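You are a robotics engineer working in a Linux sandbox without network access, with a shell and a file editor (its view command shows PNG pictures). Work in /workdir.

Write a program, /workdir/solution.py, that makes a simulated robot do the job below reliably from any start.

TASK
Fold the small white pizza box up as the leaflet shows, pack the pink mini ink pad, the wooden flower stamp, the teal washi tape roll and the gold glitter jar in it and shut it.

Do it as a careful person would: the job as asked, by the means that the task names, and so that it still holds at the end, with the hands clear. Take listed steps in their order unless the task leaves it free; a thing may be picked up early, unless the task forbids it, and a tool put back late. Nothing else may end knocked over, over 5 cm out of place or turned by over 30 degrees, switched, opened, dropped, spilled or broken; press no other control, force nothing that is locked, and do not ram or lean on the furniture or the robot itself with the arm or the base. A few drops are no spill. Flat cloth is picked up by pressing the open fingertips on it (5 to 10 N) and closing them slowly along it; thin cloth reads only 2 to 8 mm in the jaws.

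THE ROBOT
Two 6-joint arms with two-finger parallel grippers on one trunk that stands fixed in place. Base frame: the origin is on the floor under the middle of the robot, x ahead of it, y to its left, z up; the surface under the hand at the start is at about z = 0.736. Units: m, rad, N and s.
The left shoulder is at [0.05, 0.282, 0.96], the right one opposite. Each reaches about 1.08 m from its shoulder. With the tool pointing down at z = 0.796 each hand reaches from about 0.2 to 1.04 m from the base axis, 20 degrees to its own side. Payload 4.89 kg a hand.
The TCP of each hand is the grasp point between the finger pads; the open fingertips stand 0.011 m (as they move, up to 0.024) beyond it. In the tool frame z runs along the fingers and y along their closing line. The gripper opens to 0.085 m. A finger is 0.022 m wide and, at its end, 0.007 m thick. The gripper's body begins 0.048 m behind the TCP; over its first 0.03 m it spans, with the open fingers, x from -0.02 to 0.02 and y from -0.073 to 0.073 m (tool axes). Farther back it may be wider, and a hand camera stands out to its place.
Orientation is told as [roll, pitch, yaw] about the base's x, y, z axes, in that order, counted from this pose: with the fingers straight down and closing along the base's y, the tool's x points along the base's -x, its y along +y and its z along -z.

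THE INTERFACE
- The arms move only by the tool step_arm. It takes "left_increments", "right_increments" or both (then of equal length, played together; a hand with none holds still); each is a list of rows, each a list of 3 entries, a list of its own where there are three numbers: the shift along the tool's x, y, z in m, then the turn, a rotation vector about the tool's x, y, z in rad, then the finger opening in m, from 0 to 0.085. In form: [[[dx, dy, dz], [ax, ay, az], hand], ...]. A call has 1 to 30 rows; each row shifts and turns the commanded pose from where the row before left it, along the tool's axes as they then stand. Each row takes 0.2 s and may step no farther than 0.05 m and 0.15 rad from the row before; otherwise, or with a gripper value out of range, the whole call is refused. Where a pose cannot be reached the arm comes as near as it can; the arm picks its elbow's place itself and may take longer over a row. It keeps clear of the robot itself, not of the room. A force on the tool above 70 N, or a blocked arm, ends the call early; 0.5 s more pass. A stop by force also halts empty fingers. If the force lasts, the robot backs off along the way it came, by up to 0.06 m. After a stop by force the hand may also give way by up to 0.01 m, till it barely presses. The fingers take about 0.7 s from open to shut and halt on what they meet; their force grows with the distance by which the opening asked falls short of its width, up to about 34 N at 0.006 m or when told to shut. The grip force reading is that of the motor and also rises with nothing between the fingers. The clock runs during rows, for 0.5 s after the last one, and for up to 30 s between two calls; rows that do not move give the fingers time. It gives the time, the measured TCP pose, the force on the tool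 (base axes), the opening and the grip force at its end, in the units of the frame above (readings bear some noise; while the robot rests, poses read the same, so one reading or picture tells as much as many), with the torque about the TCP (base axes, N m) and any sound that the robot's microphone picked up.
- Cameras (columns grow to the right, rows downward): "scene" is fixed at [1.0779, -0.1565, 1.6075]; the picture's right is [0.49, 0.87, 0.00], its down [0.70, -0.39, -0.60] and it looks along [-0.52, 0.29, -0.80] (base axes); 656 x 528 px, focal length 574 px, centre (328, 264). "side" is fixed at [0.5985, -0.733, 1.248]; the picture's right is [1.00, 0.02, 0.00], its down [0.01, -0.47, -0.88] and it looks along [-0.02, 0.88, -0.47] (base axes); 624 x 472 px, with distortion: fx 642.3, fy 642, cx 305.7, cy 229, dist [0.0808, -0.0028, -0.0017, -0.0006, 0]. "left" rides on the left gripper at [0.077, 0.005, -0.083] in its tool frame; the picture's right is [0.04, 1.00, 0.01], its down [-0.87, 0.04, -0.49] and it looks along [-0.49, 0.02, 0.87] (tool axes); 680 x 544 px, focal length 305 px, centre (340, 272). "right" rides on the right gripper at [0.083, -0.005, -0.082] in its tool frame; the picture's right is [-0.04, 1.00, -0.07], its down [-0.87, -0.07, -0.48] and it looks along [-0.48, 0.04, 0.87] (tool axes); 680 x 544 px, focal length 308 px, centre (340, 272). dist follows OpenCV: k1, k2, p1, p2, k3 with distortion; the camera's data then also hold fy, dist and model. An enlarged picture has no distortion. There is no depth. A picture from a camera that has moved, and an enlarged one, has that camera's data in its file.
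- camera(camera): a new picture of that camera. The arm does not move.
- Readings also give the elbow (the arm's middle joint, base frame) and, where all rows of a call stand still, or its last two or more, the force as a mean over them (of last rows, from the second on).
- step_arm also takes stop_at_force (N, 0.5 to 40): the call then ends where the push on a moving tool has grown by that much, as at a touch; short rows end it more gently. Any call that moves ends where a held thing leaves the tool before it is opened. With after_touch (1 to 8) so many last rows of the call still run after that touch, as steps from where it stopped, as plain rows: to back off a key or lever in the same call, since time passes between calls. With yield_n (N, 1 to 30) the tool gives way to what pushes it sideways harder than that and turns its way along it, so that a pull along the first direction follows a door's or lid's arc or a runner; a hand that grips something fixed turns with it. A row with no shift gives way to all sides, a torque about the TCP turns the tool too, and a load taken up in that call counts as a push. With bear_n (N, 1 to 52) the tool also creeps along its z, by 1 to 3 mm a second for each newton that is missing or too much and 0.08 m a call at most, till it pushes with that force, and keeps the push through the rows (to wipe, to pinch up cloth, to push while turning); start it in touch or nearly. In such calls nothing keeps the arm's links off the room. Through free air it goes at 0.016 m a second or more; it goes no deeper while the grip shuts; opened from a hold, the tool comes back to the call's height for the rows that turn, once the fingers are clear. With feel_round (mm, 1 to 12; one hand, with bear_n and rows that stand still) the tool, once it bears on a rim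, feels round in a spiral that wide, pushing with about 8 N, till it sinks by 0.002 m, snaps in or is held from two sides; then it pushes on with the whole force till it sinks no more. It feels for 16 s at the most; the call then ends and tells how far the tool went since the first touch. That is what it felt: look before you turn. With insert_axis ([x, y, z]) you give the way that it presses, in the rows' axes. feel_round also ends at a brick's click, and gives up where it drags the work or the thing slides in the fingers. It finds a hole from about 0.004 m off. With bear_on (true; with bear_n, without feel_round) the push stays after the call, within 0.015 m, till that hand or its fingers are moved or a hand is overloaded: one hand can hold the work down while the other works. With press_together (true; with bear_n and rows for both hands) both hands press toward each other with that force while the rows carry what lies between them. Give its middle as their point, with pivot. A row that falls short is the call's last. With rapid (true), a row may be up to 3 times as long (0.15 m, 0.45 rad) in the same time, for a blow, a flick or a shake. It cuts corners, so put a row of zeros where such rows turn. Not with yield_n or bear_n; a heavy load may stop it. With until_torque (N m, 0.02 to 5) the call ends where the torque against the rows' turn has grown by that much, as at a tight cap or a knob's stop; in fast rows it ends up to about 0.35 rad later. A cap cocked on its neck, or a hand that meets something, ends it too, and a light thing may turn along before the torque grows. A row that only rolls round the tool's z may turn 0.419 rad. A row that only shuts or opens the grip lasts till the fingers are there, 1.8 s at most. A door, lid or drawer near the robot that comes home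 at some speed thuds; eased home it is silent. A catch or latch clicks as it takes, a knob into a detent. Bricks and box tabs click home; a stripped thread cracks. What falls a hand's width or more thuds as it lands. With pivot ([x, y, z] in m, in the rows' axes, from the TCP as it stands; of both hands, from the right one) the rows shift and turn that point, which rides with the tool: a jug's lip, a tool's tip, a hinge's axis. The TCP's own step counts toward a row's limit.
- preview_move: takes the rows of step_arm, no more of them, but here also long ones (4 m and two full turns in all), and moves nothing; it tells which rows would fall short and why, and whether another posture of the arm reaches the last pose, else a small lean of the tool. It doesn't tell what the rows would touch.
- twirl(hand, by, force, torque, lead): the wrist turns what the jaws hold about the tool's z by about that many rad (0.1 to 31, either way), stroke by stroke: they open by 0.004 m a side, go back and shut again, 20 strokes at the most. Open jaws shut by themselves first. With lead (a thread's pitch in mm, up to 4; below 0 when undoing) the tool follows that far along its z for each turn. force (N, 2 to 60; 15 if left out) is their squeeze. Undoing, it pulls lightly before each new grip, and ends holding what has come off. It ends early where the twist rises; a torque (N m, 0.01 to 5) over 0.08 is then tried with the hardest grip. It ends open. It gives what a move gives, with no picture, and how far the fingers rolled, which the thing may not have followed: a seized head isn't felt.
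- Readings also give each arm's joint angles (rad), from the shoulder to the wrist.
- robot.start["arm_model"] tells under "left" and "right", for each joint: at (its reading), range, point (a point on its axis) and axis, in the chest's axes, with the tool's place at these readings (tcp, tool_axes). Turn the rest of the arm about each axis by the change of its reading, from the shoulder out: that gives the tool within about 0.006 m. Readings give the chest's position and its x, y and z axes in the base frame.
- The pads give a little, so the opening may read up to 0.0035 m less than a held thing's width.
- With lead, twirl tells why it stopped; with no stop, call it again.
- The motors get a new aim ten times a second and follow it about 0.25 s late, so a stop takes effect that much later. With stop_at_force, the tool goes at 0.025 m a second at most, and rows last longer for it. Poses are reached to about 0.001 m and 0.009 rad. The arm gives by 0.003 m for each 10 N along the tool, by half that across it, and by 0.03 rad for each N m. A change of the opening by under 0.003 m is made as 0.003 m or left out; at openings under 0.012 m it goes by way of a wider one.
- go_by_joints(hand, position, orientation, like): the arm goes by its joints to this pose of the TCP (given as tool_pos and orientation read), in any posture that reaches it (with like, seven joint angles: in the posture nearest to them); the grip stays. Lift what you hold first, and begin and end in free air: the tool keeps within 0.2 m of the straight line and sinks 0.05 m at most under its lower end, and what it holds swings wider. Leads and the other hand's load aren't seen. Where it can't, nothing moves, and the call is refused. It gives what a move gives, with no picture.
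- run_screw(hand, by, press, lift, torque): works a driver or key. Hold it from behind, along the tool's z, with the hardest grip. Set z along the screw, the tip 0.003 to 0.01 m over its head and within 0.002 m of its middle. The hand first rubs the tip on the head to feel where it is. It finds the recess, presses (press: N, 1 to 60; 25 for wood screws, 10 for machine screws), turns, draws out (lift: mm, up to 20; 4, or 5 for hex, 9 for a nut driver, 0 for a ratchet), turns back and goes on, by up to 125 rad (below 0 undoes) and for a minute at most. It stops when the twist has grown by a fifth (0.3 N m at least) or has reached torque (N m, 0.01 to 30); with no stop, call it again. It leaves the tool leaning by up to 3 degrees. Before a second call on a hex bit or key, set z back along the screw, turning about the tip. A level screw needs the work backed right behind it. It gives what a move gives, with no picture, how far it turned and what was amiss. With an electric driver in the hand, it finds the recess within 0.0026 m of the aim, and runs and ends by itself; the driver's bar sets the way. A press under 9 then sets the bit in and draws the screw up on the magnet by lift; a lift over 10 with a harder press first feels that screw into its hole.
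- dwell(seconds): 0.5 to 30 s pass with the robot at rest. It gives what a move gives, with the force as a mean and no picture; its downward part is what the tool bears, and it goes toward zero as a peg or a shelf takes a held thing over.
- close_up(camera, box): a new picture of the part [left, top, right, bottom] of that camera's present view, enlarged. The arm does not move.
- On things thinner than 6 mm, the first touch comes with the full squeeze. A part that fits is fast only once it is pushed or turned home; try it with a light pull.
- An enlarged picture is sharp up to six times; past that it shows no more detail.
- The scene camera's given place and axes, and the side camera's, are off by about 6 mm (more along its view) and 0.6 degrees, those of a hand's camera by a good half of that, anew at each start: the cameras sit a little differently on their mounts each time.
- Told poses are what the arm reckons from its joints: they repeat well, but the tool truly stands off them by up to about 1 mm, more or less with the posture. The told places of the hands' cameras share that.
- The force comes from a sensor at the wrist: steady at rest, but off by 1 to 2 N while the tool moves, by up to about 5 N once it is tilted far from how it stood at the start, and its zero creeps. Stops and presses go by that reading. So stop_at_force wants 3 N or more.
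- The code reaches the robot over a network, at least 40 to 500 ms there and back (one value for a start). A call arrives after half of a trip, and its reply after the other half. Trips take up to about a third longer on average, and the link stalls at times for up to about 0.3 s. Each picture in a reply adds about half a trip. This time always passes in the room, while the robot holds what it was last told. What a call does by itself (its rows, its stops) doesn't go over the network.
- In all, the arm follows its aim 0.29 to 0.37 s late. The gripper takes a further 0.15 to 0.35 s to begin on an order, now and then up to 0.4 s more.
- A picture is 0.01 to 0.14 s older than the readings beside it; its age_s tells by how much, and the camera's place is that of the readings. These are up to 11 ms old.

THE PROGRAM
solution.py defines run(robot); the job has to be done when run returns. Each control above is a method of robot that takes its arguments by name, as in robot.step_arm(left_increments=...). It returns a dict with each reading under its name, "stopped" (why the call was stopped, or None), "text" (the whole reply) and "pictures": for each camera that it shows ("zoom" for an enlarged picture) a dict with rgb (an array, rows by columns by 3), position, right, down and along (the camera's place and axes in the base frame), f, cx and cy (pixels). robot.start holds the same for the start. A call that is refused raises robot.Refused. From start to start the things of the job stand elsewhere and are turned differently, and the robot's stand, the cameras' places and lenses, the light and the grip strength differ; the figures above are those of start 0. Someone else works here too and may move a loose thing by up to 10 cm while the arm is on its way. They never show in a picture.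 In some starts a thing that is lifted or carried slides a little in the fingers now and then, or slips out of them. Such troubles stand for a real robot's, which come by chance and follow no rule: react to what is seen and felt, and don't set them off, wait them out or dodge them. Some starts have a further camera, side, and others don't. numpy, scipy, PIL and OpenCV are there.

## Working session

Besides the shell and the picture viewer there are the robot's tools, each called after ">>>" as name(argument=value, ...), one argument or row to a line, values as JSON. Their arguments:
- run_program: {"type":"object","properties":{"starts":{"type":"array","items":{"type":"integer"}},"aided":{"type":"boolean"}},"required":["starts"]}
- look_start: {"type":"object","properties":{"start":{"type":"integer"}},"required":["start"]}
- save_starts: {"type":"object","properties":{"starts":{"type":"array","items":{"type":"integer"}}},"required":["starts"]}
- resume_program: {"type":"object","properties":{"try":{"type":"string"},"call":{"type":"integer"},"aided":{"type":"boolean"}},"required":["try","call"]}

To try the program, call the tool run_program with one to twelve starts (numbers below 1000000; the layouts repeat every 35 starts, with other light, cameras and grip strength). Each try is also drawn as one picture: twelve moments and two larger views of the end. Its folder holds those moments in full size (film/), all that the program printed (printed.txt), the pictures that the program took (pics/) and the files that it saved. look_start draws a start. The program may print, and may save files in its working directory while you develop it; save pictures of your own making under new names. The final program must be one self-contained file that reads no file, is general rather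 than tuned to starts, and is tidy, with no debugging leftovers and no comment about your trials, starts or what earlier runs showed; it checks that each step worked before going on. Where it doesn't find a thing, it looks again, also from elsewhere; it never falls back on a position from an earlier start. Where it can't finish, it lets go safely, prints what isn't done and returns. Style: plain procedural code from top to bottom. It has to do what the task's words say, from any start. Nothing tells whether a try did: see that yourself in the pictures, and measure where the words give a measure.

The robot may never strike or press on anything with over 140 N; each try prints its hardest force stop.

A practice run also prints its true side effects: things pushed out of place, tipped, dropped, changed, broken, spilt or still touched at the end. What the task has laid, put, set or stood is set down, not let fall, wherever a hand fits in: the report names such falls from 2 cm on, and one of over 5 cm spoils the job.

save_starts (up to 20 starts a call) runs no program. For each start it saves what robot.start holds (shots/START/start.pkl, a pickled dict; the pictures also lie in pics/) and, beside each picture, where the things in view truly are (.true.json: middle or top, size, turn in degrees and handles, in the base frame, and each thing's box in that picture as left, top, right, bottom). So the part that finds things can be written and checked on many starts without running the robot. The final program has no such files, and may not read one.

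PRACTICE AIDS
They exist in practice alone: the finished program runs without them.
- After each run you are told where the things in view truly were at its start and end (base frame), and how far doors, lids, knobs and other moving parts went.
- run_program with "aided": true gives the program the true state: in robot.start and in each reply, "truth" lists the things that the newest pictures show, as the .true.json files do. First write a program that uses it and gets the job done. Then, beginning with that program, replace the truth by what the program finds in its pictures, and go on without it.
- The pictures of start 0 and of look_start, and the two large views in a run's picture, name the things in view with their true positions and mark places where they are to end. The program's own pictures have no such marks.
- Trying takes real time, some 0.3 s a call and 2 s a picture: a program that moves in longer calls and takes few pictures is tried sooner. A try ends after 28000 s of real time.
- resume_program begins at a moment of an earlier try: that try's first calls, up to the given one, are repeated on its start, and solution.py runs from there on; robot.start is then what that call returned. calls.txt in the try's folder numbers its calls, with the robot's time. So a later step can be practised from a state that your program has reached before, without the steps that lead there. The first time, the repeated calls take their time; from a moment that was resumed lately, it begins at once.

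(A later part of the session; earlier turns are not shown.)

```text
truly, parts that move: small white pizza box right side turns from 90 (shut) to 0 (open) degrees: 0 at the start, 0 to 142.7 on the way, 89 at the end; small white pizza box right back ear turns from 90 (shut) to 0 (open) degrees: 0 at the start, -19.5 to 156.2 on the way, 90 at the end; small white pizza box back wall turns from 90 (shut) to 0 (open) degrees: -0 at the start, -0.8 to 90.6 on the way, 87.8 at the end; small white pizza box right front ear turns from 90 (shut) to 0 (open) degrees: -0 at the start, -19.5 to 154.2 on the way, 89.5 at the end; small white pizza box right lid wing turns from 90 (shut) to 0 (open) degrees: 0 at the start, 0 to 157.7 on the way, 94.3 at the end; small white pizza box lid turns from 90 (shut) to 0 (open) degrees: 0 at the start, 0 to 92.8 on the way, 92.8 at the end; small white pizza box front wall turns from 90 (shut) to 0 (open) degrees: -0 at the start, -0.1 to 90.9 on the way, 89.4 at the end; small white pizza box wall top turns from 90 (shut) to 0 (open) degrees: 0 at the start, -0.1 to 80.2 on the way, 77.5 at the end
The box is folded, packed and shut.

start 140: the program ran to its end; ended at 1155 s after 435 calls; force stops 0; side effects: none; picture: runs/071_start140/film.png
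truly, at the start (base frame, m): small white pizza box middle [0.529, 0.179, 0.737], turned -103.0 degrees; pink mini ink pad middle [0.54, -0.125, 0.755], turned -128.0 degrees; small white pizza box inside top [0.531, 0.179, 0.738], turned -103.0 degrees; wooden flower stamp middle [0.573, -0.053, 0.756], turned -129.0 degrees; teal washi tape roll middle [0.61, -0.187, 0.753], turned 85.0 degrees; gold glitter jar middle [0.651, -0.105, 0.757], turned -58.0 degrees; small goods board middle [0.596, -0.11, 0.74], turned 77.0 degrees; small white pizza box left back ear middle [0.648, 0.25, 0.737], turned to 0.0 degrees (shut 90.0, open 0.0); small white pizza box left lid wing middle [0.743, 0.219, 0.737], turned to 0.0 degrees (shut 90.0, open 0.0); small white pizza box left side middle [0.55, 0.273, 0.737], turned to 0.0 degrees (shut 90.0, open 0.0); small white pizza box back wall middle [0.628, 0.157, 0.737], turned to -0.0 degrees (shut 90.0, open 0.0); flowered tea towel middle [0.815, -0.448, 0.757], its own corners [[0.768, -0.305, 0.736], [0.863, -0.416, 0.738], [0.776, -0.539, 0.737], [0.833, -0.443, 0.799]], 22% lying open; small white pizza box lid middle [0.721, 0.135, 0.737], turned to 0.0 degrees (shut 90.0, open 0.0); pizza box leaflet middle [0.979, 0.269, 0.868], turned -77.0 degrees; small white pizza box left front ear middle [0.451, 0.296, 0.737], turned to 0.0 degrees (shut 90.0, open 0.0); small white pizza box right lid wing middle [0.705, 0.05, 0.737], turned to 0.0 degrees (shut 90.0, open 0.0)
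truly, at the end (base frame, m): small white pizza box middle [0.54, 0.187, 0.737], turned -82.0 degrees; pink mini ink pad middle [0.571, 0.22, 0.749], turned -174.0 degrees; small white pizza box inside top [0.542, 0.187, 0.738], turned -82.0 degrees; wooden flower stamp middle [0.504, 0.22, 0.75], turned -83.0 degrees; teal washi tape roll middle [0.512, 0.152, 0.748], turned 43.0 degrees; gold glitter jar middle [0.58, 0.151, 0.752], turned -11.0 degrees; small white pizza box right lid wing middle [0.554, 0.117, 0.76], turned to 94.5 degrees (shut 90.0, open 0.0); small white pizza box left lid wing middle [0.535, 0.258, 0.76], turned to 94.8 degrees (shut 90.0, open 0.0); small white pizza box right side middle [0.55, 0.111, 0.757], turned to 89.1 degrees (shut 90.0, open 0.0); small white pizza box left side middle [0.53, 0.263, 0.757], turned to 89.1 degrees (shut 90.0, open 0.0); small white pizza box lid middle [0.546, 0.188, 0.774], turned to 93.8 degrees (shut 90.0, open 0.0); small white pizza box left back ear middle [0.61, 0.251, 0.757], turned to 90.5 degrees (shut 90.0, open 0.0); small white pizza box right back ear middle [0.624, 0.143, 0.757], turned to 90.5 degrees (shut 90.0, open 0.0); small white pizza box wall top middle [0.462, 0.177, 0.777], turned to 79.0 degrees (shut 90.0, open 0.0); small white pizza box right front ear middle [0.469, 0.125, 0.757], turned to 89.5 degrees (shut 90.0, open 0.0); small white pizza box left front ear middle [0.455, 0.229, 0.757], turned to 89.5 degrees (shut 90.0, open 0.0)
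truly, parts that move: small white pizza box left back ear turns from 90 (shut) to 0 (open) degrees: 0 at the start, -22.1 to 155.5 on the way, 90.5 at the end; small white pizza box left lid wing turns from 90 (shut) to 0 (open) degrees: 0 at the start, 0 to 158.6 on the way, 94.8 at the end; small white pizza box left side turns from 90 (shut) to 0 (open) degrees: 0 at the start, 0 to 143.7 on the way, 89.1 at the end; small white pizza box back wall turns from 90 (shut) to 0 (open) degrees: -0 at the start, -0.8 to 90.6 on the way, 87.5 at the end; small white pizza box lid turns from 90 (shut) to 0 (open) degrees: 0 at the start, -0.4 to 93.8 on the way, 93.8 at the end; small white pizza box left front ear turns from 90 (shut) to 0 (open) degrees: 0 at the start, -22.1 to 154.7 on the way, 89.5 at the end; small white pizza box right lid wing turns from 90 (shut) to 0 (open) degrees: 0 at the start, 0 to 158 on the way, 94.5 at the end; small white pizza box front wall turns from 90 (shut) to 0 (open) degrees: -0 at the start, -0.1 to 90.7 on the way, 89.3 at the end
The box is folded, packed and shut.

start 141: the program ran to its end; ended at 1224 s after 456 calls; force stops 0; side effects: none; picture: runs/071_start141/film.png
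truly, at the start (base frame, m): small white pizza box middle [0.42, 0.078, 0.749], turned -52.0 degrees; pink mini ink pad middle [0.506, -0.184, 0.767], turned -54.0 degrees; small white pizza box inside top [0.421, 0.079, 0.75], turned -52.0 degrees; wooden flower stamp middle [0.432, -0.222, 0.769], turned 120.0 degrees; teal washi tape roll middle [0.47, -0.123, 0.766], turned 154.0 degrees; gold glitter jar middle [0.396, -0.144, 0.77], turned 13.0 degrees; small white pizza box back wall middle [0.499, 0.141, 0.749], turned to -0.0 degrees (shut 90.0, open 0.0); small white pizza box right back ear middle [0.558, 0.065, 0.749], turned to 0.0 degrees (shut 90.0, open 0.0); small white pizza box lid middle [0.575, 0.2, 0.749], turned to 0.0 degrees (shut 90.0, open 0.0); small white pizza box right lid wing middle [0.63, 0.134, 0.749], turned to 0.0 degrees (shut 90.0, open 0.0); small white pizza box left back ear middle [0.439, 0.216, 0.749], turned to 0.0 degrees (shut 90.0, open 0.0); small white pizza box left lid wing middle [0.523, 0.27, 0.749], turned to 0.0 degrees (shut 90.0, open 0.0); small white pizza box right side middle [0.479, 0.003, 0.749], turned to 0.0 degrees (shut 90.0, open 0.0); small white pizza box lid flap middle [0.646, 0.257, 0.749], turned to 0.0 degrees (shut 90.0, open 0.0); small white pizza box left side middle [0.36, 0.154, 0.749], turned to 0.0 degrees (shut 90.0, open 0.0); pizza box leaflet middle [0.845, 0.107, 0.88], turned -87.0 degrees
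truly, at the end (base frame, m): small white pizza box middle [0.413, 0.076, 0.749], turned -85.0 degrees; pink mini ink pad middle [0.445, 0.11, 0.761], turned -84.0 degrees; small white pizza box inside top [0.415, 0.077, 0.75], turned -85.0 degrees; wooden flower stamp middle [0.377, 0.112, 0.764], turned 96.0 degrees; teal washi tape roll middle [0.388, 0.043, 0.76], turned 70.0 degrees; gold glitter jar middle [0.452, 0.041, 0.764], turned 58.0 degrees; small white pizza box right lid wing middle [0.424, 0.007, 0.771], turned to 96.0 degrees (shut 90.0, open 0.0); small white pizza box left lid wing middle [0.411, 0.147, 0.771], turned to 95.2 degrees (shut 90.0, open 0.0); small white pizza box right side middle [0.42, 0.0, 0.768], turned to 89.2 degrees (shut 90.0, open 0.0); small white pizza box left side middle [0.406, 0.153, 0.768], turned to 89.2 degrees (shut 90.0, open 0.0); small white pizza box lid middle [0.419, 0.077, 0.786], turned to 93.7 degrees (shut 90.0, open 0.0); small white pizza box right back ear middle [0.496, 0.03, 0.768], turned to 89.7 degrees (shut 90.0, open 0.0); small white pizza box left back ear middle [0.486, 0.138, 0.768], turned to 89.7 degrees (shut 90.0, open 0.0); small white pizza box wall top middle [0.335, 0.069, 0.788], turned to 79.8 degrees (shut 90.0, open 0.0); small white pizza box right front ear middle [0.34, 0.017, 0.769], turned to 89.5 degrees (shut 90.0, open 0.0); small white pizza box left front ear middle [0.33, 0.121, 0.769], turned to 89.5 degrees (shut 90.0, open 0.0)
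truly, parts that move: small white pizza box back wall turns from 90 (shut) to 0 (open) degrees: -0 at the start, -0.7 to 90.6 on the way, 88 at the end; small white pizza box right back ear turns from 90 (shut) to 0 (open) degrees: 0 at the start, -26.4 to 153 on the way, 89.7 at the end; small white pizza box lid turns from 90 (shut) to 0 (open) degrees: 0 at the start, 0 to 93.7 on the way, 93.7 at the end; small white pizza box right lid wing turns from 90 (shut) to 0 (open) degrees: 0 at the start, 0 to 160.4 on the way, 96 at the end; small white pizza box left back ear turns from 90 (shut) to 0 (open) degrees: 0 at the start, -23.6 to 154.4 on the way, 89.7 at the end; small white pizza box left lid wing turns from 90 (shut) to 0 (open) degrees: 0 at the start, 0 to 159.1 on the way, 95.2 at the end; small white pizza box right side turns from 90 (shut) to 0 (open) degrees: 0 at the start, 0 to 145.3 on the way, 89.2 at the end; small white pizza box lid flap turns from 90 (shut) to 0 (open) degrees: 0 at the start, 0 to 114.4 on the way, 86.1 at the end
The box is folded, packed and shut.
```

```bash
cd /workdir && cat > tmp/q15.py <<'E'
import sys,glob,cv2,numpy as np
rows=[]
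for d in sorted(glob.glob(f'runs/{sys.argv[1]}_*')):
    P=sorted(glob.glob(d+'/pics/*.png'),key=lambda f:int(f.split('/')[-1].split('_')[0]))
    ims=[cv2.resize(cv2.imread(f)[60:380,170:510],None,fx=.8,fy=.8,interpolation=cv2.INTER_AREA) for f in (P[-4],P[-2],P[-1])]
    cv2.putText(ims[0],d[-3:],(4,20),0,.7,(0,0,255),2); rows.append(np.hstack(ims))
if len(rows)%2: rows.append(0*rows[0])
cv2.imwrite('tmp/c.png',np.vstack([np.hstack(rows[i:i+2]) for i in range(0,len(rows),2)]))
E
python3 tmp/q15.py 071 && ls -la tmp/c.png
```

```text
-rw-r--r-- 1 agent agent 2911317 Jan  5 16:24 tmp/c.png
```

View /workdir/tmp/c.png

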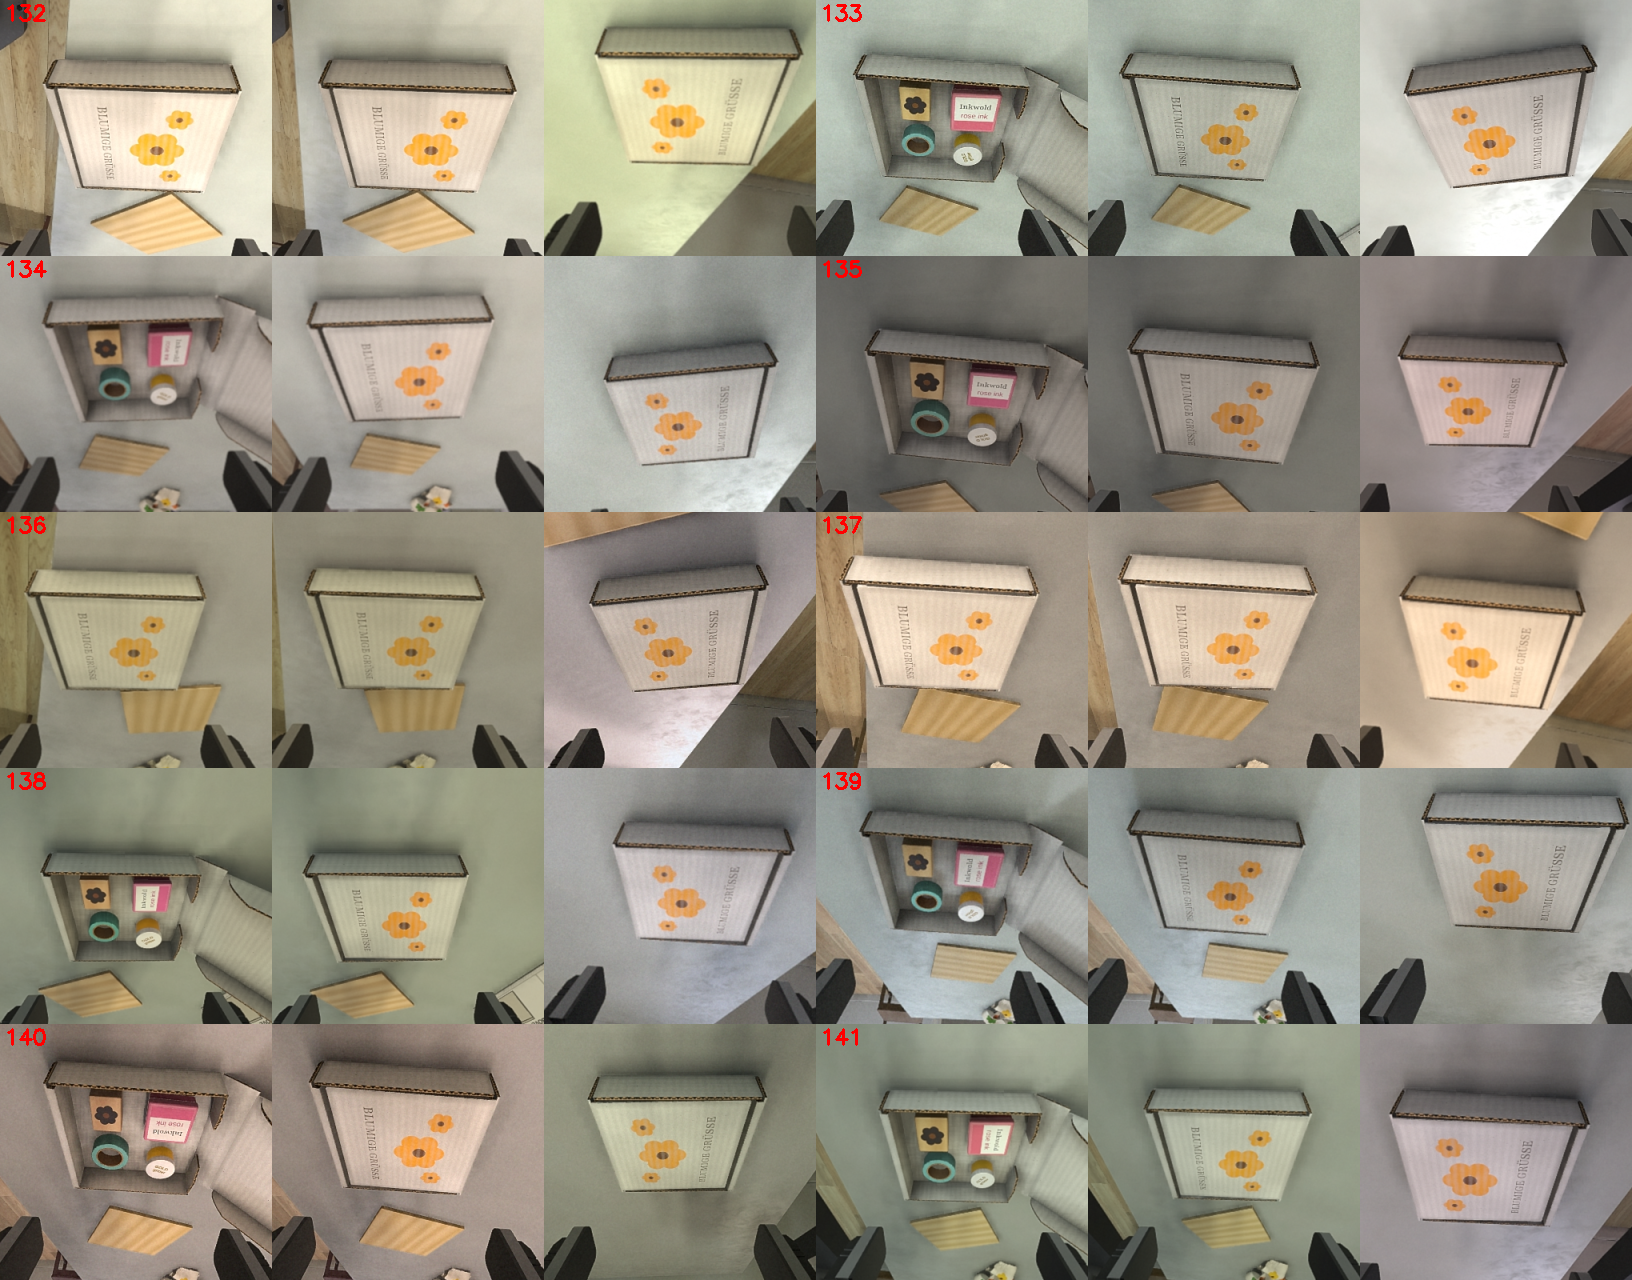

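```bash
cd /workdir && cat > tmp/q16.py <<'E'
import sys,glob
# number of single (right-hand) looks at things: 4 = no second try
for d in sorted(glob.glob(f'runs/{sys.argv[1]}_*')):
    C=[l.split() for l in open(d+'/calls.txt') if l[0].isdigit()]; k=[c[3] for c in C]
    one=[int(C[i][0]) for i in range(1,len(k)-1) if k[i]=='camera' and k[i-1]!='camera' and k[i+1]!='camera']
    print(d[5:],len(one),one,len(k))
E
python3 tmp/q16.py 071; md5sum solution.py
```

```text
071_start132 4 [457, 477, 496, 515] 569
071_start133 6 [352, 372, 391, 410, 426, 430] 473
071_start134 4 [428, 449, 469, 489] 531
071_start135 6 [334, 353, 372, 391, 406, 410] 453
071_start136 4 [406, 426, 446, 465] 517
071_start137 5 [416, 435, 451, 471, 491] 542
071_start138 4 [347, 366, 385, 405] 447
071_start139 6 [393, 410, 414, 434, 453, 472] 515
071_start140 4 [334, 354, 373, 393] 435
071_start141 4 [352, 372, 391, 411] 456
65a74bb706575f789370ba873cb1ba73  solution.py
```

>>> run_program(
  starts=[142,143,144,145,146,147,148,149,150,151,152,153],
)

```text
start 142: the program ran to its end; ended at 1319 s after 518 calls; force stops 0; side effects: none; picture: runs/072_start142/film.png
truly, at the start (base frame, m): small white pizza box middle [0.707, 0.189, 0.745], turned -33.0 degrees; pink mini ink pad middle [0.789, -0.096, 0.762], turned -37.0 degrees; small white pizza box inside top [0.708, 0.19, 0.747], turned -33.0 degrees; wooden flower stamp middle [0.792, -0.168, 0.765], turned -170.0 degrees; teal washi tape roll middle [0.686, -0.113, 0.762], turned -35.0 degrees; gold glitter jar middle [0.698, -0.172, 0.766], turned -89.0 degrees; small white pizza box left side middle [0.627, 0.242, 0.745], turned to 0.0 degrees (shut 90.0, open 0.0); small white pizza box left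 back ear middle [0.682, 0.326, 0.745], turned to 0.0 degrees (shut 90.0, open 0.0); small white pizza box back wall middle [0.763, 0.274, 0.745], turned to -0.0 degrees (shut 90.0, open 0.0); small white pizza box left front ear middle [0.571, 0.156, 0.745], turned to -0.0 degrees (shut 90.0, open 0.0); small white pizza box front wall middle [0.652, 0.104, 0.745], turned to -0.0 degrees (shut 90.0, open 0.0); small white pizza box left lid wing middle [0.744, 0.404, 0.745], turned to 0.0 degrees (shut 90.0, open 0.0); small white pizza box right side middle [0.788, 0.137, 0.745], turned to 0.0 degrees (shut 90.0, open 0.0); small white pizza box lid middle [0.815, 0.354, 0.745], turned to 0.0 degrees (shut 90.0, open 0.0); small white pizza box right back ear middle [0.842, 0.221, 0.745], turned to 0.0 degrees (shut 90.0, open 0.0); small white pizza box wall top middle [0.639, 0.085, 0.745], turned to 0.0 degrees (shut 90.0, open 0.0)
truly, at the end (base frame, m): small white pizza box middle [0.614, 0.204, 0.745], turned -81.0 degrees; pink mini ink pad middle [0.645, 0.24, 0.757], turned -82.0 degrees; small white pizza box inside top [0.615, 0.204, 0.747], turned -81.0 degrees; wooden flower stamp middle [0.577, 0.237, 0.759], turned -82.0 degrees; teal washi tape roll middle [0.594, 0.165, 0.757], turned -86.0 degrees; gold glitter jar middle [0.654, 0.172, 0.761], turned -30.0 degrees; small white pizza box left lid wing middle [0.607, 0.274, 0.768], turned to 96.2 degrees (shut 90.0, open 0.0); small white pizza box right lid wing middle [0.629, 0.135, 0.768], turned to 94.8 degrees (shut 90.0, open 0.0); small white pizza box left side middle [0.602, 0.28, 0.765], turned to 89.1 degrees (shut 90.0, open 0.0); small white pizza box right side middle [0.625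, 0.128, 0.765], turned to 89.1 degrees (shut 90.0, open 0.0); small white pizza box lid middle [0.62, 0.205, 0.783], turned to 93.7 degrees (shut 90.0, open 0.0); small white pizza box wall top middle [0.536, 0.192, 0.785], turned to 77.8 degrees (shut 90.0, open 0.0); small white pizza box left back ear middle [0.683, 0.27, 0.765], turned to 89.3 degrees (shut 90.0, open 0.0); small white pizza box left front ear middle [0.528, 0.244, 0.765], turned to 89.5 degrees (shut 90.0, open 0.0); small white pizza box right back ear middle [0.7, 0.162, 0.765], turned to 89.3 degrees (shut 90.0, open 0.0); small white pizza box right front ear middle [0.544, 0.14, 0.765], turned to 89.5 degrees (shut 90.0, open 0.0)
truly, parts that move: small white pizza box left side turns from 90 (shut) to 0 (open) degrees: 0 at the start, 0 to 143.2 on the way, 89.1 at the end; small white pizza box left back ear turns from 90 (shut) to 0 (open) degrees: 0 at the start, -20.7 to 156.4 on the way, 89.3 at the end; small white pizza box back wall turns from 90 (shut) to 0 (open) degrees: -0 at the start, -0.8 to 90.6 on the way, 87.9 at the end; small white pizza box left front ear turns from 90 (shut) to 0 (open) degrees: -0 at the start, -20.7 to 151.9 on the way, 89.5 at the end; small white pizza box front wall turns from 90 (shut) to 0 (open) degrees: -0 at the start, -0 to 90.8 on the way, 89.4 at the end; small white pizza box left lid wing turns from 90 (shut) to 0 (open) degrees: 0 at the start, 0 to 161.1 on the way, 96.2 at the end; small white pizza box right side turns from 90 (shut) to 0 (open) degrees: 0 at the start, 0 to 142.3 on the way, 89.1 at the end; small white pizza box lid turns from 90 (shut) to 0 (open) degrees: 0 at the start, 0 to 93.7 on the way, 93.7 at the end
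The box is folded, packed and shut.

start 143: the program ran to its end; ended at 1131 s after 439 calls; force stops 0; side effects: none; picture: runs/072_start143/film.png
truly, at the start (base frame, m): small white pizza box middle [0.398, 0.11, 0.742], turned -98.0 degrees; pink mini ink pad middle [0.478, -0.208, 0.76], turned -171.0 degrees; small white pizza box inside top [0.4, 0.11, 0.743], turned -98.0 degrees; wooden flower stamp middle [0.422, -0.152, 0.761], turned -141.0 degrees; teal washi tape roll middle [0.536, -0.162, 0.758], turned 83.0 degrees; gold glitter jar middle [0.5, -0.101, 0.761], turned 170.0 degrees; flowered tea towel middle [0.671, -0.498, 0.761], its own corners [[0.637, -0.351, 0.741], [0.721, -0.469, 0.742], [0.623, -0.584, 0.741], [0.69, -0.494, 0.804]], 22% lying open; small white pizza box lid middle [0.594, 0.081, 0.742], turned to 0.0 degrees (shut 90.0, open 0.0); small white pizza box back wall middle [0.499, 0.095, 0.742], turned to -0.0 degrees (shut 90.0, open 0.0); small white pizza box left lid wing middle [0.609, 0.167, 0.742], turned to 0.0 degrees (shut 90.0, open 0.0); small white pizza box left back ear middle [0.512, 0.19, 0.742], turned to 0.0 degrees (shut 90.0, open 0.0); small white pizza box right lid wing middle [0.583, -0.005, 0.742], turned to 0.0 degrees (shut 90.0, open 0.0); small white pizza box right back ear middle [0.484, 0.001, 0.742], turned to 0.0 degrees (shut 90.0, open 0.0); small white pizza box lid flap middle [0.684, 0.068, 0.742], turned to 0.0 degrees (shut 90.0, open 0.0); small white pizza box left side middle [0.413, 0.205, 0.742], turned to 0.0 degrees (shut 90.0, open 0.0); small white pizza box right side middle [0.384, 0.015, 0.742], turned to 0.0 degrees (shut 90.0, open 0.0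)
truly, at the end (base frame, m): small white pizza box middle [0.43, 0.121, 0.742], turned -87.0 degrees; pink mini ink pad middle [0.465, 0.152, 0.754], turned -177.0 degrees; small white pizza box inside top [0.431, 0.121, 0.743], turned -87.0 degrees; wooden flower stamp middle [0.396, 0.157, 0.756], turned -87.0 degrees; teal washi tape roll middle [0.403, 0.09, 0.752], turned 37.0 degrees; gold glitter jar middle [0.467, 0.085, 0.756], turned -148.0 degrees; small white pizza box left lid wing middle [0.43, 0.192, 0.765], turned to 95.8 degrees (shut 90.0, open 0.0); small white pizza box right lid wing middle [0.438, 0.051, 0.765], turned to 95.6 degrees (shut 90.0, open 0.0); small white pizza box left side middle [0.425, 0.198, 0.761], turned to 89.0 degrees (shut 90.0, open 0.0); small white pizza box right side middle [0.434, 0.045, 0.761], turned to 89.0 degrees (shut 90.0, open 0.0); small white pizza box lid middle [0.436, 0.122, 0.78], turned to 93.1 degrees (shut 90.0, open 0.0); small white pizza box left back ear middle [0.505, 0.18, 0.761], turned to 89.7 degrees (shut 90.0, open 0.0); small white pizza box right back ear middle [0.511, 0.071, 0.761], turned to 89.7 degrees (shut 90.0, open 0.0); small white pizza box wall top middle [0.351, 0.117, 0.781], turned to 78.6 degrees (shut 90.0, open 0.0); small white pizza box left front ear middle [0.348, 0.169, 0.761], turned to 89.5 degrees (shut 90.0, open 0.0); small white pizza box right front ear middle [0.355, 0.064, 0.761], turned to 89.5 degrees (shut 90.0, open 0.0)
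truly, parts that move: small white pizza box lid turns from 90 (shut) to 0 (open) degrees: 0 at the start, 0 to 93.1 on the way, 93.1 at the end; small white pizza box back wall turns from 90 (shut) to 0 (open) degrees: -0 at the start, -0.8 to 90.6 on the way, 87.7 at the end; small white pizza box left lid wing turns from 90 (shut) to 0 (open) degrees: 0 at the start, 0 to 160.1 on the way, 95.8 at the end; small white pizza box left back ear turns from 90 (shut) to 0 (open) degrees: 0 at the start, -25.2 to 155 on the way, 89.7 at the end; small white pizza box right lid wing turns from 90 (shut) to 0 (open) degrees: 0 at the start, 0 to 159.9 on the way, 95.6 at the end; small white pizza box right back ear turns from 90 (shut) to 0 (open) degrees: 0 at the start, -19.3 to 154.9 on the way, 89.7 at the end; small white pizza box lid flap turns from 90 (shut) to 0 (open) degrees: 0 at the start, 0 to 107.5 on the way, 86.5 at the end; small white pizza box left side turns from 90 (shut) to 0 (open) degrees: 0 at the start, 0 to 144.9 on the way, 89 at the end
The box is folded, packed and shut.

start 144: the program ran to its end; ended at 1153 s after 446 calls; force stops 0; side effects: none; picture: runs/072_start144/film.png
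truly, at the start (base frame, m): small white pizza box middle [0.543, 0.205, 0.732], turned -58.0 degrees; pink mini ink pad middle [0.665, -0.143, 0.75], turned 140.0 degrees; small white pizza box inside top [0.544, 0.206, 0.734], turned -58.0 degrees; wooden flower stamp middle [0.619, -0.218, 0.751], turned -70.0 degrees; teal washi tape roll middle [0.583, -0.117, 0.75], turned -102.0 degrees; gold glitter jar middle [0.55, -0.195, 0.752], turned -14.0 degrees; small white pizza box back wall middle [0.628, 0.26, 0.732], turned to -0.0 degrees (shut 90.0, open 0.0); small white pizza box left back ear middle [0.576, 0.34, 0.732], turned to 0.0 degrees (shut 90.0, open 0.0); small white pizza box lid middle [0.709, 0.311, 0.732], turned to 0.0 degrees (shut 90.0, open 0.0); small white pizza box left lid wing middle [0.665, 0.386, 0.732], turned to 0.0 degrees (shut 90.0, open 0.0); small white pizza box left side middle [0.491, 0.287, 0.732], turned to 0.0 degrees (shut 90.0, open 0.0); small white pizza box right back ear middle [0.679, 0.179, 0.732], turned to 0.0 degrees (shut 90.0, open 0.0); small white pizza box right lid wing middle [0.758, 0.24, 0.732], turned to 0.0 degrees (shut 90.0, open 0.0); small white pizza box right side middle [0.595, 0.124, 0.732], turned to 0.0 degrees (shut 90.0, open 0.0); small goods board middle [0.625, -0.172, 0.735], turned -118.0 degrees; small white pizza box lid flap middle [0.787, 0.361, 0.732], turned to 0.0 degrees (shut 90.0, open 0.0)
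truly, at the end (base frame, m): small white pizza box middle [0.547, 0.209, 0.732], turned -80.0 degrees; pink mini ink pad middle [0.578, 0.246, 0.745], turned 100.0 degrees; small white pizza box inside top [0.548, 0.21, 0.734], turned -80.0 degrees; wooden flower stamp middle [0.508, 0.241, 0.746], turned -81.0 degrees; teal washi tape roll middle [0.522, 0.176, 0.745], turned -142.0 degrees; gold glitter jar middle [0.589, 0.177, 0.747], turned 36.0 degrees; small white pizza box left lid wing middle [0.539, 0.28, 0.754], turned to 95.0 degrees (shut 90.0, open 0.0); small white pizza box right lid wing middle [0.563, 0.141, 0.754], turned to 96.3 degrees (shut 90.0, open 0.0); small white pizza box left side middle [0.533, 0.285, 0.752], turned to 89.2 degrees (shut 90.0, open 0.0); small white pizza box right side middle [0.56, 0.134, 0.752], turned to 89.3 degrees (shut 90.0, open 0.0); small white pizza box lid middle [0.553, 0.211, 0.769], turned to 94.4 degrees (shut 90.0, open 0.0); small white pizza box left back ear middle [0.614, 0.277, 0.752], turned to 89.9 degrees (shut 90.0, open 0.0); small white pizza box right back ear middle [0.633, 0.169, 0.752], turned to 90.3 degrees (shut 90.0, open 0.0); small white pizza box wall top middle [0.469, 0.196, 0.772], turned to 79.6 degrees (shut 90.0, open 0.0); small white pizza box right front ear middle [0.478, 0.144, 0.752], turned to 89.5 degrees (shut 90.0, open 0.0); small white pizza box left front ear middle [0.46, 0.248, 0.752], turned to 89.5 degrees (shut 90.0, open 0.0)
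truly, parts that move: small white pizza box back wall turns from 90 (shut) to 0 (open) degrees: -0 at the start, -0.7 to 90.6 on the way, 87.4 at the end; small white pizza box left back ear turns from 90 (shut) to 0 (open) degrees: 0 at the start, -18.1 to 157.4 on the way, 89.9 at the end; small white pizza box lid turns from 90 (shut) to 0 (open) degrees: 0 at the start, 0 to 94.4 on the way, 94.4 at the end; small white pizza box left lid wing turns from 90 (shut) to 0 (open) degrees: 0 at the start, 0 to 159 on the way, 95 at the end; small white pizza box left side turns from 90 (shut) to 0 (open) degrees: 0 at the start, 0 to 142.2 on the way, 89.2 at the end; small white pizza box right back ear turns from 90 (shut) to 0 (open) degrees: 0 at the start, -19.9 to 151.9 on the way, 90.3 at the end; small white pizza box right lid wing turns from 90 (shut) to 0 (open) degrees: 0 at the start, 0 to 161.1 on the way, 96.3 at the end; small white pizza box right side turns from 90 (shut) to 0 (open) degrees: 0 at the start, 0 to 142.9 on the way, 89.3 at the end
The box is folded, packed and shut.

start 145: the program ran to its end; ended at 1167 s after 462 calls; force stops 0; side effects: none; picture: runs/072_start145/film.png
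truly, at the start (base frame, m): small white pizza box middle [0.58, 0.083, 0.742], turned 16.0 degrees; pink mini ink pad middle [0.449, -0.232, 0.758], turned 139.0 degrees; small white pizza box inside top [0.579, 0.085, 0.743], turned 16.0 degrees; wooden flower stamp middle [0.379, -0.191, 0.76], turned -35.0 degrees; teal washi tape roll middle [0.48, -0.159, 0.759], turned -145.0 degrees; gold glitter jar middle [0.381, -0.11, 0.762], turned -118.0 degrees; small white pizza box back wall middle [0.551, 0.181, 0.742], turned to -0.0 degrees (shut 90.0, open 0.0); small white pizza box left back ear middle [0.46, 0.153, 0.742], turned to 0.0 degrees (shut 90.0, open 0.0); small white pizza box left side middle [0.488, 0.056, 0.742], turned to 0.0 degrees (shut 90.0, open 0.0); small white pizza box right back ear middle [0.643, 0.207, 0.742], turned to 0.0 degrees (shut 90.0, open 0.0); small white pizza box lid middle [0.524, 0.273, 0.742], turned to 0.0 degrees (shut 90.0, open 0.0); small white pizza box right side middle [0.672, 0.111, 0.742], turned to 0.0 degrees (shut 90.0, open 0.0); small white pizza box left lid wing middle [0.44, 0.251, 0.742], turned to 0.0 degrees (shut 90.0, open 0.0); flowered tea towel middle [0.569, -0.587, 0.761], its own corners [[0.578, -0.437, 0.741], [0.625, -0.575, 0.742], [0.499, -0.657, 0.741], [0.588, -0.589, 0.804]], 22% lying open; small white pizza box right lid wing middle [0.607, 0.3, 0.742], turned to 0.0 degrees (shut 90.0, open 0.0); small white pizza box front wall middle [0.608, -0.014, 0.742], turned to -0.0 degrees (shut 90.0, open 0.0)
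truly, at the end (base frame, m): small white pizza box middle [0.543, 0.114, 0.742], turned -85.0 degrees; pink mini ink pad middle [0.576, 0.145, 0.753], turned 95.0 degrees; small white pizza box inside top [0.545, 0.114, 0.743], turned -85.0 degrees; wooden flower stamp middle [0.51, 0.148, 0.755], turned 94.0 degrees; teal washi tape roll middle [0.516, 0.081, 0.754], turned 170.0 degrees; gold glitter jar middle [0.581, 0.077, 0.758], turned -73.0 degrees; small white pizza box right lid wing middle [0.553, 0.044, 0.764], turned to 95.2 degrees (shut 90.0, open 0.0); small white pizza box left lid wing middle [0.54, 0.184, 0.764], turned to 96.3 degrees (shut 90.0, open 0.0); small white pizza box right side middle [0.55, 0.037, 0.761], turned to 89.1 degrees (shut 90.0, open 0.0); small white pizza box left side middle [0.536, 0.19, 0.761], turned to 89.1 degrees (shut 90.0, open 0.0); small white pizza box lid middle [0.549, 0.114, 0.779], turned to 92.7 degrees (shut 90.0, open 0.0); small white pizza box right back ear middle [0.626, 0.066, 0.761], turned to 89.4 degrees (shut 90.0, open 0.0); small white pizza box left back ear middle [0.616, 0.175, 0.761], turned to 89.4 degrees (shut 90.0, open 0.0); small white pizza box wall top middle [0.465, 0.107, 0.781], turned to 78.5 degrees (shut 90.0, open 0.0); small white pizza box right front ear middle [0.469, 0.055, 0.761], turned to 89.5 degrees (shut 90.0, open 0.0); small white pizza box left front ear middle [0.46, 0.159, 0.761], turned to 89.5 degrees (shut 90.0, open 0.0)
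truly, parts that move: small white pizza box back wall turns from 90 (shut) to 0 (open) degrees: -0 at the start, -0.6 to 90.6 on the way, 88.8 at the end; small white pizza box left back ear turns from 90 (shut) to 0 (open) degrees: 0 at the start, -21.2 to 152.7 on the way, 89.4 at the end; small white pizza box left side turns from 90 (shut) to 0 (open) degrees: 0 at the start, 0 to 143.4 on the way, 89.1 at the end; small white pizza box right back ear turns from 90 (shut) to 0 (open) degrees: 0 at the start, -21.3 to 151.7 on the way, 89.4 at the end; small white pizza box lid turns from 90 (shut) to 0 (open) degrees: 0 at the start, 0 to 92.7 on the way, 92.7 at the end; small white pizza box right side turns from 90 (shut) to 0 (open) degrees: 0 at the start, 0 to 143.4 on the way, 89.1 at the end; small white pizza box left lid wing turns from 90 (shut) to 0 (open) degrees: 0 at the start, 0 to 161 on the way, 96.3 at the end; small white pizza box right lid wing turns from 90 (shut) to 0 (open) degrees: 0 at the start, 0 to 159.3 on the way, 95.2 at the end
The box is folded, packed and shut.

start 146: the program ran to its end; ended at 1135 s after 453 calls; force stops 0; side effects: none; picture: runs/072_start146/film.png
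truly, at the start (base frame, m): small white pizza box middle [0.672, 0.204, 0.735], turned -92.0 degrees; pink mini ink pad middle [0.621, -0.18, 0.751], turned 18.0 degrees; small white pizza box inside top [0.674, 0.204, 0.736], turned -92.0 degrees; wooden flower stamp middle [0.532, -0.118, 0.754], turned 97.0 degrees; teal washi tape roll middle [0.543, -0.188, 0.752], turned -67.0 degrees; gold glitter jar middle [0.584, -0.133, 0.755], turned 112.0 degrees; small white pizza box inner wall middle [0.525, 0.209, 0.735], turned to 0.0 degrees (shut 90.0, open 0.0); small white pizza box wall top middle [0.548, 0.208, 0.735], turned to 0.0 degrees (shut 90.0, open 0.0); small white pizza box front wall middle [0.571, 0.208, 0.735], turned to -0.0 degrees (shut 90.0, open 0.0); small goods board middle [0.56, -0.164, 0.737], turned 104.0 degrees; small white pizza box right front ear middle [0.566, 0.112, 0.735], turned to 0.0 degrees (shut 90.0, open 0.0); small white pizza box left front ear middle [0.573, 0.304, 0.735], turned to 0.0 degrees (shut 90.0, open 0.0); small white pizza box right side middle [0.669, 0.108, 0.735], turned to 0.0 degrees (shut 90.0, open 0.0); flowered tea towel middle [0.632, -0.501, 0.755], its own corners [[0.649, -0.351, 0.734], [0.689, -0.491, 0.736], [0.558, -0.566, 0.735], [0.651, -0.503, 0.797]], 22% lying open; small white pizza box left side middle [0.675, 0.3, 0.735], turned to 0.0 degrees (shut 90.0, open 0.0); small white pizza box back wall middle [0.773, 0.201, 0.735], turned to -0.0 degrees (shut 90.0, open 0.0)
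truly, at the end (base frame, m): small white pizza box middle [0.596, 0.182, 0.735], turned -81.0 degrees; pink mini ink pad middle [0.627, 0.216, 0.746], turned -82.0 degrees; small white pizza box inside top [0.598, 0.182, 0.736], turned -81.0 degrees; wooden flower stamp middle [0.558, 0.215, 0.749], turned 99.0 degrees; teal washi tape roll middle [0.573, 0.147, 0.747], turned -108.0 degrees; gold glitter jar middle [0.638, 0.15, 0.75], turned -179.0 degrees; small white pizza box left lid wing middle [0.589, 0.252, 0.757], turned to 96.0 degrees (shut 90.0, open 0.0); small white pizza box right lid wing middle [0.611, 0.112, 0.757], turned to 95.7 degrees (shut 90.0, open 0.0); small white pizza box left side middle [0.584, 0.257, 0.754], turned to 89.1 degrees (shut 90.0, open 0.0); small white pizza box right side middle [0.607, 0.106, 0.754], turned to 89.1 degrees (shut 90.0, open 0.0); small white pizza box lid middle [0.602, 0.182, 0.772], turned to 93.5 degrees (shut 90.0, open 0.0); small white pizza box left back ear middle [0.665, 0.247, 0.754], turned to 89.3 degrees (shut 90.0, open 0.0); small white pizza box wall top middle [0.518, 0.17, 0.775], turned to 77.5 degrees (shut 90.0, open 0.0); small white pizza box right back ear middle [0.682, 0.139, 0.754], turned to 89.3 degrees (shut 90.0, open 0.0); small white pizza box left front ear middle [0.511, 0.222, 0.755], turned to 89.5 degrees (shut 90.0, open 0.0); small white pizza box right front ear middle [0.526, 0.118, 0.755], turned to 89.5 degrees (shut 90.0, open 0.0)
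truly, parts that move: small white pizza box inner wall turns from 90 (shut) to 0 (open) degrees: 0 at the start, 0 to 126.1 on the way, 101.2 at the end; small white pizza box wall top turns from 90 (shut) to 0 (open) degrees: 0 at the start, -0.1 to 80.2 on the way, 77.5 at the end; small white pizza box front wall turns from 90 (shut) to 0 (open) degrees: -0 at the start, -0.1 to 90.8 on the way, 89.4 at the end; small white pizza box right front ear turns from 90 (shut) to 0 (open) degrees: 0 at the start, -21.7 to 152.7 on the way, 89.5 at the end; small white pizza box left front ear turns from 90 (shut) to 0 (open) degrees: 0 at the start, -22.4 to 153.6 on the way, 89.5 at the end; small white pizza box right side turns from 90 (shut) to 0 (open) degrees: 0 at the start, 0 to 143.6 on the way, 89.1 at the end; small white pizza box left side turns from 90 (shut) to 0 (open) degrees: 0 at the start, 0 to 143.8 on the way, 89.1 at the end; small white pizza box back wall turns from 90 (shut) to 0 (open) degrees: -0 at the start, -0.7 to 90.6 on the way, 88 at the end
The box is folded, packed and shut.

start 147: the program ran to its end; ended at 1096 s after 442 calls; force stops 0; side effects: none; picture: runs/072_start147/film.png
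truly, at the start (base frame, m): small white pizza box middle [0.496, 0.044, 0.737], turned -46.0 degrees; pink mini ink pad middle [0.439, -0.303, 0.754], turned 27.0 degrees; small white pizza box inside top [0.498, 0.045, 0.738], turned -46.0 degrees; wooden flower stamp middle [0.398, -0.241, 0.757], turned 7.0 degrees; teal washi tape roll middle [0.51, -0.26, 0.754], turned -23.0 degrees; gold glitter jar middle [0.482, -0.173, 0.757], turned -153.0 degrees; flowered tea towel middle [0.567, -0.608, 0.757], its own corners [[0.585, -0.459, 0.736], [0.624, -0.598, 0.738], [0.493, -0.673, 0.737], [0.586, -0.61, 0.799]], 22% lying open; small white pizza box right side middle [0.563, -0.026, 0.737], turned to 0.0 degrees (shut 90.0, open 0.0); small white pizza box back wall middle [0.569, 0.114, 0.737], turned to -0.0 degrees (shut 90.0, open 0.0); small white pizza box right back ear middle [0.635, 0.045, 0.737], turned to 0.0 degrees (shut 90.0, open 0.0); small white pizza box left side middle [0.43, 0.113, 0.737], turned to 0.0 degrees (shut 90.0, open 0.0); small white pizza box left back ear middle [0.502, 0.182, 0.737], turned to 0.0 degrees (shut 90.0, open 0.0); small white pizza box front wall middle [0.424, -0.027, 0.737], turned to -0.0 degrees (shut 90.0, open 0.0); small white pizza box right front ear middle [0.49, -0.097, 0.737], turned to -0.0 degrees (shut 90.0, open 0.0); small white pizza box lid middle [0.638, 0.181, 0.737], turned to 0.0 degrees (shut 90.0, open 0.0); small white pizza box right lid wing middle [0.7, 0.12, 0.737], turned to 0.0 degrees (shut 90.0, open 0.0)
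truly, at the end (base frame, m): small white pizza box middle [0.496, 0.048, 0.737], turned -84.0 degrees; pink mini ink pad middle [0.527, 0.082, 0.749], turned 8.0 degrees; small white pizza box inside top [0.497, 0.049, 0.738], turned -84.0 degrees; wooden flower stamp middle [0.46, 0.081, 0.751], turned 96.0 degrees; teal washi tape roll middle [0.469, 0.016, 0.748], turned -67.0 degrees; gold glitter jar middle [0.535, 0.013, 0.751], turned -107.0 degrees; small white pizza box right lid wing middle [0.508, -0.021, 0.76], turned to 96.3 degrees (shut 90.0, open 0.0); small white pizza box left lid wing middle [0.492, 0.119, 0.76], turned to 95.3 degrees (shut 90.0, open 0.0); small white pizza box right side middle [0.504, -0.028, 0.756], turned to 89.1 degrees (shut 90.0, open 0.0); small white pizza box left side middle [0.487, 0.125, 0.756], turned to 89.1 degrees (shut 90.0, open 0.0); small white pizza box lid middle [0.502, 0.049, 0.774], turned to 93.4 degrees (shut 90.0, open 0.0); small white pizza box right back ear middle [0.579, 0.003, 0.756], turned to 90.7 degrees (shut 90.0, open 0.0); small white pizza box left back ear middle [0.567, 0.111, 0.756], turned to 90.7 degrees (shut 90.0, open 0.0); small white pizza box wall top middle [0.418, 0.04, 0.777], turned to 79.0 degrees (shut 90.0, open 0.0); small white pizza box right front ear middle [0.424, -0.012, 0.757], turned to 89.5 degrees (shut 90.0, open 0.0); small white pizza box left front ear middle [0.412, 0.092, 0.757], turned to 89.5 degrees (shut 90.0, open 0.0)
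truly, parts that move: small white pizza box right side turns from 90 (shut) to 0 (open) degrees: 0 at the start, 0 to 144.3 on the way, 89.1 at the end; small white pizza box back wall turns from 90 (shut) to 0 (open) degrees: -0 at the start, -0.6 to 90.7 on the way, 87.7 at the end; small white pizza box right back ear turns from 90 (shut) to 0 (open) degrees: 0 at the start, -23.7 to 154.7 on the way, 90.7 at the end; small white pizza box left side turns from 90 (shut) to 0 (open) degrees: 0 at the start, 0 to 144.1 on the way, 89.1 at the end; small white pizza box left back ear turns from 90 (shut) to 0 (open) degrees: 0 at the start, -23.3 to 154.2 on the way, 90.7 at the end; small white pizza box front wall turns from 90 (shut) to 0 (open) degrees: -0 at the start, -0 to 90.8 on the way, 89.3 at the end; small white pizza box right front ear turns from 90 (shut) to 0 (open) degrees: -0 at the start, -23.7 to 154.6 on the way, 89.5 at the end; small white pizza box lid turns from 90 (shut) to 0 (open) degrees: 0 at the start, 0 to 93.4 on the way, 93.4 at the end
The box is folded, packed and shut.

start 148: the program ran to its end; ended at 1191 s after 466 calls; force stops 0; side effects: none; picture: runs/072_start148/film.png
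truly, at the start (base frame, m): small white pizza box middle [0.429, 0.288, 0.744], turned -88.0 degrees; pink mini ink pad middle [0.453, -0.024, 0.762], turned -47.0 degrees; small white pizza box inside top [0.431, 0.288, 0.746], turned -88.0 degrees; wooden flower stamp middle [0.39, 0.023, 0.764], turned -88.0 degrees; teal washi tape roll middle [0.509, 0.022, 0.76], turned 164.0 degrees; gold glitter jar middle [0.458, 0.087, 0.764], turned 89.0 degrees; flowered tea towel middle [0.766, -0.318, 0.764], its own corners [[0.717, -0.176, 0.744], [0.813, -0.285, 0.745], [0.727, -0.409, 0.744], [0.784, -0.312, 0.806]], 22% lying open; small white pizza box left back ear middle [0.525, 0.387, 0.744], turned to 0.0 degrees (shut 90.0, open 0.0); small white pizza box back wall middle [0.53, 0.292, 0.744], turned to -0.0 degrees (shut 90.0, open 0.0); small white pizza box left lid wing middle [0.625, 0.382, 0.744], turned to 0.0 degrees (shut 90.0, open 0.0); small white pizza box lid middle [0.626, 0.296, 0.744], turned to 0.0 degrees (shut 90.0, open 0.0); small white pizza box left side middle [0.425, 0.384, 0.744], turned to 0.0 degrees (shut 90.0, open 0.0); small white pizza box right back ear middle [0.533, 0.196, 0.744], turned to 0.0 degrees (shut 90.0, open 0.0); small white pizza box right lid wing middle [0.632, 0.209, 0.744], turned to 0.0 degrees (shut 90.0, open 0.0); small white pizza box lid flap middle [0.717, 0.3, 0.744], turned to 0.0 degrees (shut 90.0, open 0.0); small white pizza box right side middle [0.433, 0.191, 0.744], turned to 0.0 degrees (shut 90.0, open 0.0)
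truly, at the end (base frame, m): small white pizza box middle [0.491, 0.287, 0.744], turned -77.0 degrees; pink mini ink pad middle [0.517, 0.325, 0.757], turned -78.0 degrees; small white pizza box inside top [0.493, 0.287, 0.746], turned -77.0 degrees; wooden flower stamp middle [0.451, 0.318, 0.759], turned -77.0 degrees; teal washi tape roll middle [0.468, 0.252, 0.756], turned 127.0 degrees; gold glitter jar middle [0.533, 0.259, 0.759], turned 142.0 degrees; small white pizza box left lid wing middle [0.479, 0.358, 0.766], turned to 89.9 degrees (shut 90.0, open 0.0); small white pizza box right lid wing middle [0.512, 0.219, 0.766], turned to 96.9 degrees (shut 90.0, open 0.0); small white pizza box left side middle [0.474, 0.361, 0.764], turned to 89.2 degrees (shut 90.0, open 0.0); small white pizza box right side middle [0.509, 0.212, 0.764], turned to 89.2 degrees (shut 90.0, open 0.0); small white pizza box lid middle [0.498, 0.288, 0.781], turned to 93.9 degrees (shut 90.0, open 0.0); small white pizza box right back ear middle [0.58, 0.251, 0.764], turned to 90.8 degrees (shut 90.0, open 0.0); small white pizza box left back ear middle [0.555, 0.357, 0.764], turned to 90.8 degrees (shut 90.0, open 0.0); small white pizza box wall top middle [0.415, 0.269, 0.784], turned to 78.9 degrees (shut 90.0, open 0.0); small white pizza box right front ear middle [0.427, 0.218, 0.764], turned to 89.5 degrees (shut 90.0, open 0.0); small white pizza box left front ear middle [0.403, 0.32, 0.764], turned to 89.5 degrees (shut 90.0, open 0.0)
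truly, parts that move: small white pizza box left back ear turns from 90 (shut) to 0 (open) degrees: 0 at the start, -19.9 to 156.9 on the way, 90.8 at the end; small white pizza box back wall turns from 90 (shut) to 0 (open) degrees: -0 at the start, -0.9 to 90.6 on the way, 87.9 at the end; small white pizza box left lid wing turns from 90 (shut) to 0 (open) degrees: 0 at the start, 0 to 158.4 on the way, 89.9 at the end; small white pizza box lid turns from 90 (shut) to 0 (open) degrees: 0 at the start, -0.6 to 93.9 on the way, 93.9 at the end; small white pizza box left side turns from 90 (shut) to 0 (open) degrees: 0 at the start, 0 to 142.9 on the way, 89.2 at the end; small white pizza box right back ear turns from 90 (shut) to 0 (open) degrees: 0 at the start, -22.9 to 152.3 on the way, 90.8 at the end; small white pizza box right lid wing turns from 90 (shut) to 0 (open) degrees: 0 at the start, 0 to 162 on the way, 96.9 at the end; small white pizza box lid flap turns from 90 (shut) to 0 (open) degrees: 0 at the start, 0 to 113.7 on the way, 85.8 at the end
The box is folded, packed and shut.

start 149: the program ran to its end; ended at 1267 s after 521 calls; force stops 0; side effects: none; picture: runs/072_start149/film.png
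truly, at the start (base frame, m): small white pizza box middle [0.734, 0.166, 0.75], turned -11.0 degrees; pink mini ink pad middle [0.797, -0.05, 0.769], turned -68.0 degrees; small white pizza box inside top [0.735, 0.168, 0.752], turned -11.0 degrees; wooden flower stamp middle [0.818, -0.159, 0.769], turned 25.0 degrees; teal washi tape roll middle [0.714, -0.077, 0.768], turned 16.0 degrees; gold glitter jar middle [0.735, -0.171, 0.771], turned -123.0 degrees; small white pizza box left back ear middle [0.66, 0.283, 0.75], turned to 0.0 degrees (shut 90.0, open 0.0); small white pizza box left lid wing middle [0.688, 0.379, 0.75], turned to 0.0 degrees (shut 90.0, open 0.0); small white pizza box back wall middle [0.754, 0.265, 0.75], turned to -0.0 degrees (shut 90.0, open 0.0); small white pizza box lid middle [0.772, 0.359, 0.75], turned to 0.0 degrees (shut 90.0, open 0.0); small white pizza box left side middle [0.64, 0.184, 0.75], turned to 0.0 degrees (shut 90.0, open 0.0); small white pizza box lid flap middle [0.79, 0.449, 0.75], turned to 0.0 degrees (shut 90.0, open 0.0); small white pizza box right lid wing middle [0.858, 0.345, 0.75], turned to 0.0 degrees (shut 90.0, open 0.0); small white pizza box right back ear middle [0.848, 0.246, 0.75], turned to 0.0 degrees (shut 90.0, open 0.0); small white pizza box right side middle [0.829, 0.147, 0.75], turned to 0.0 degrees (shut 90.0, open 0.0); small white pizza box left front ear middle [0.62, 0.084, 0.75], turned to -0.0 degrees (shut 90.0, open 0.0)
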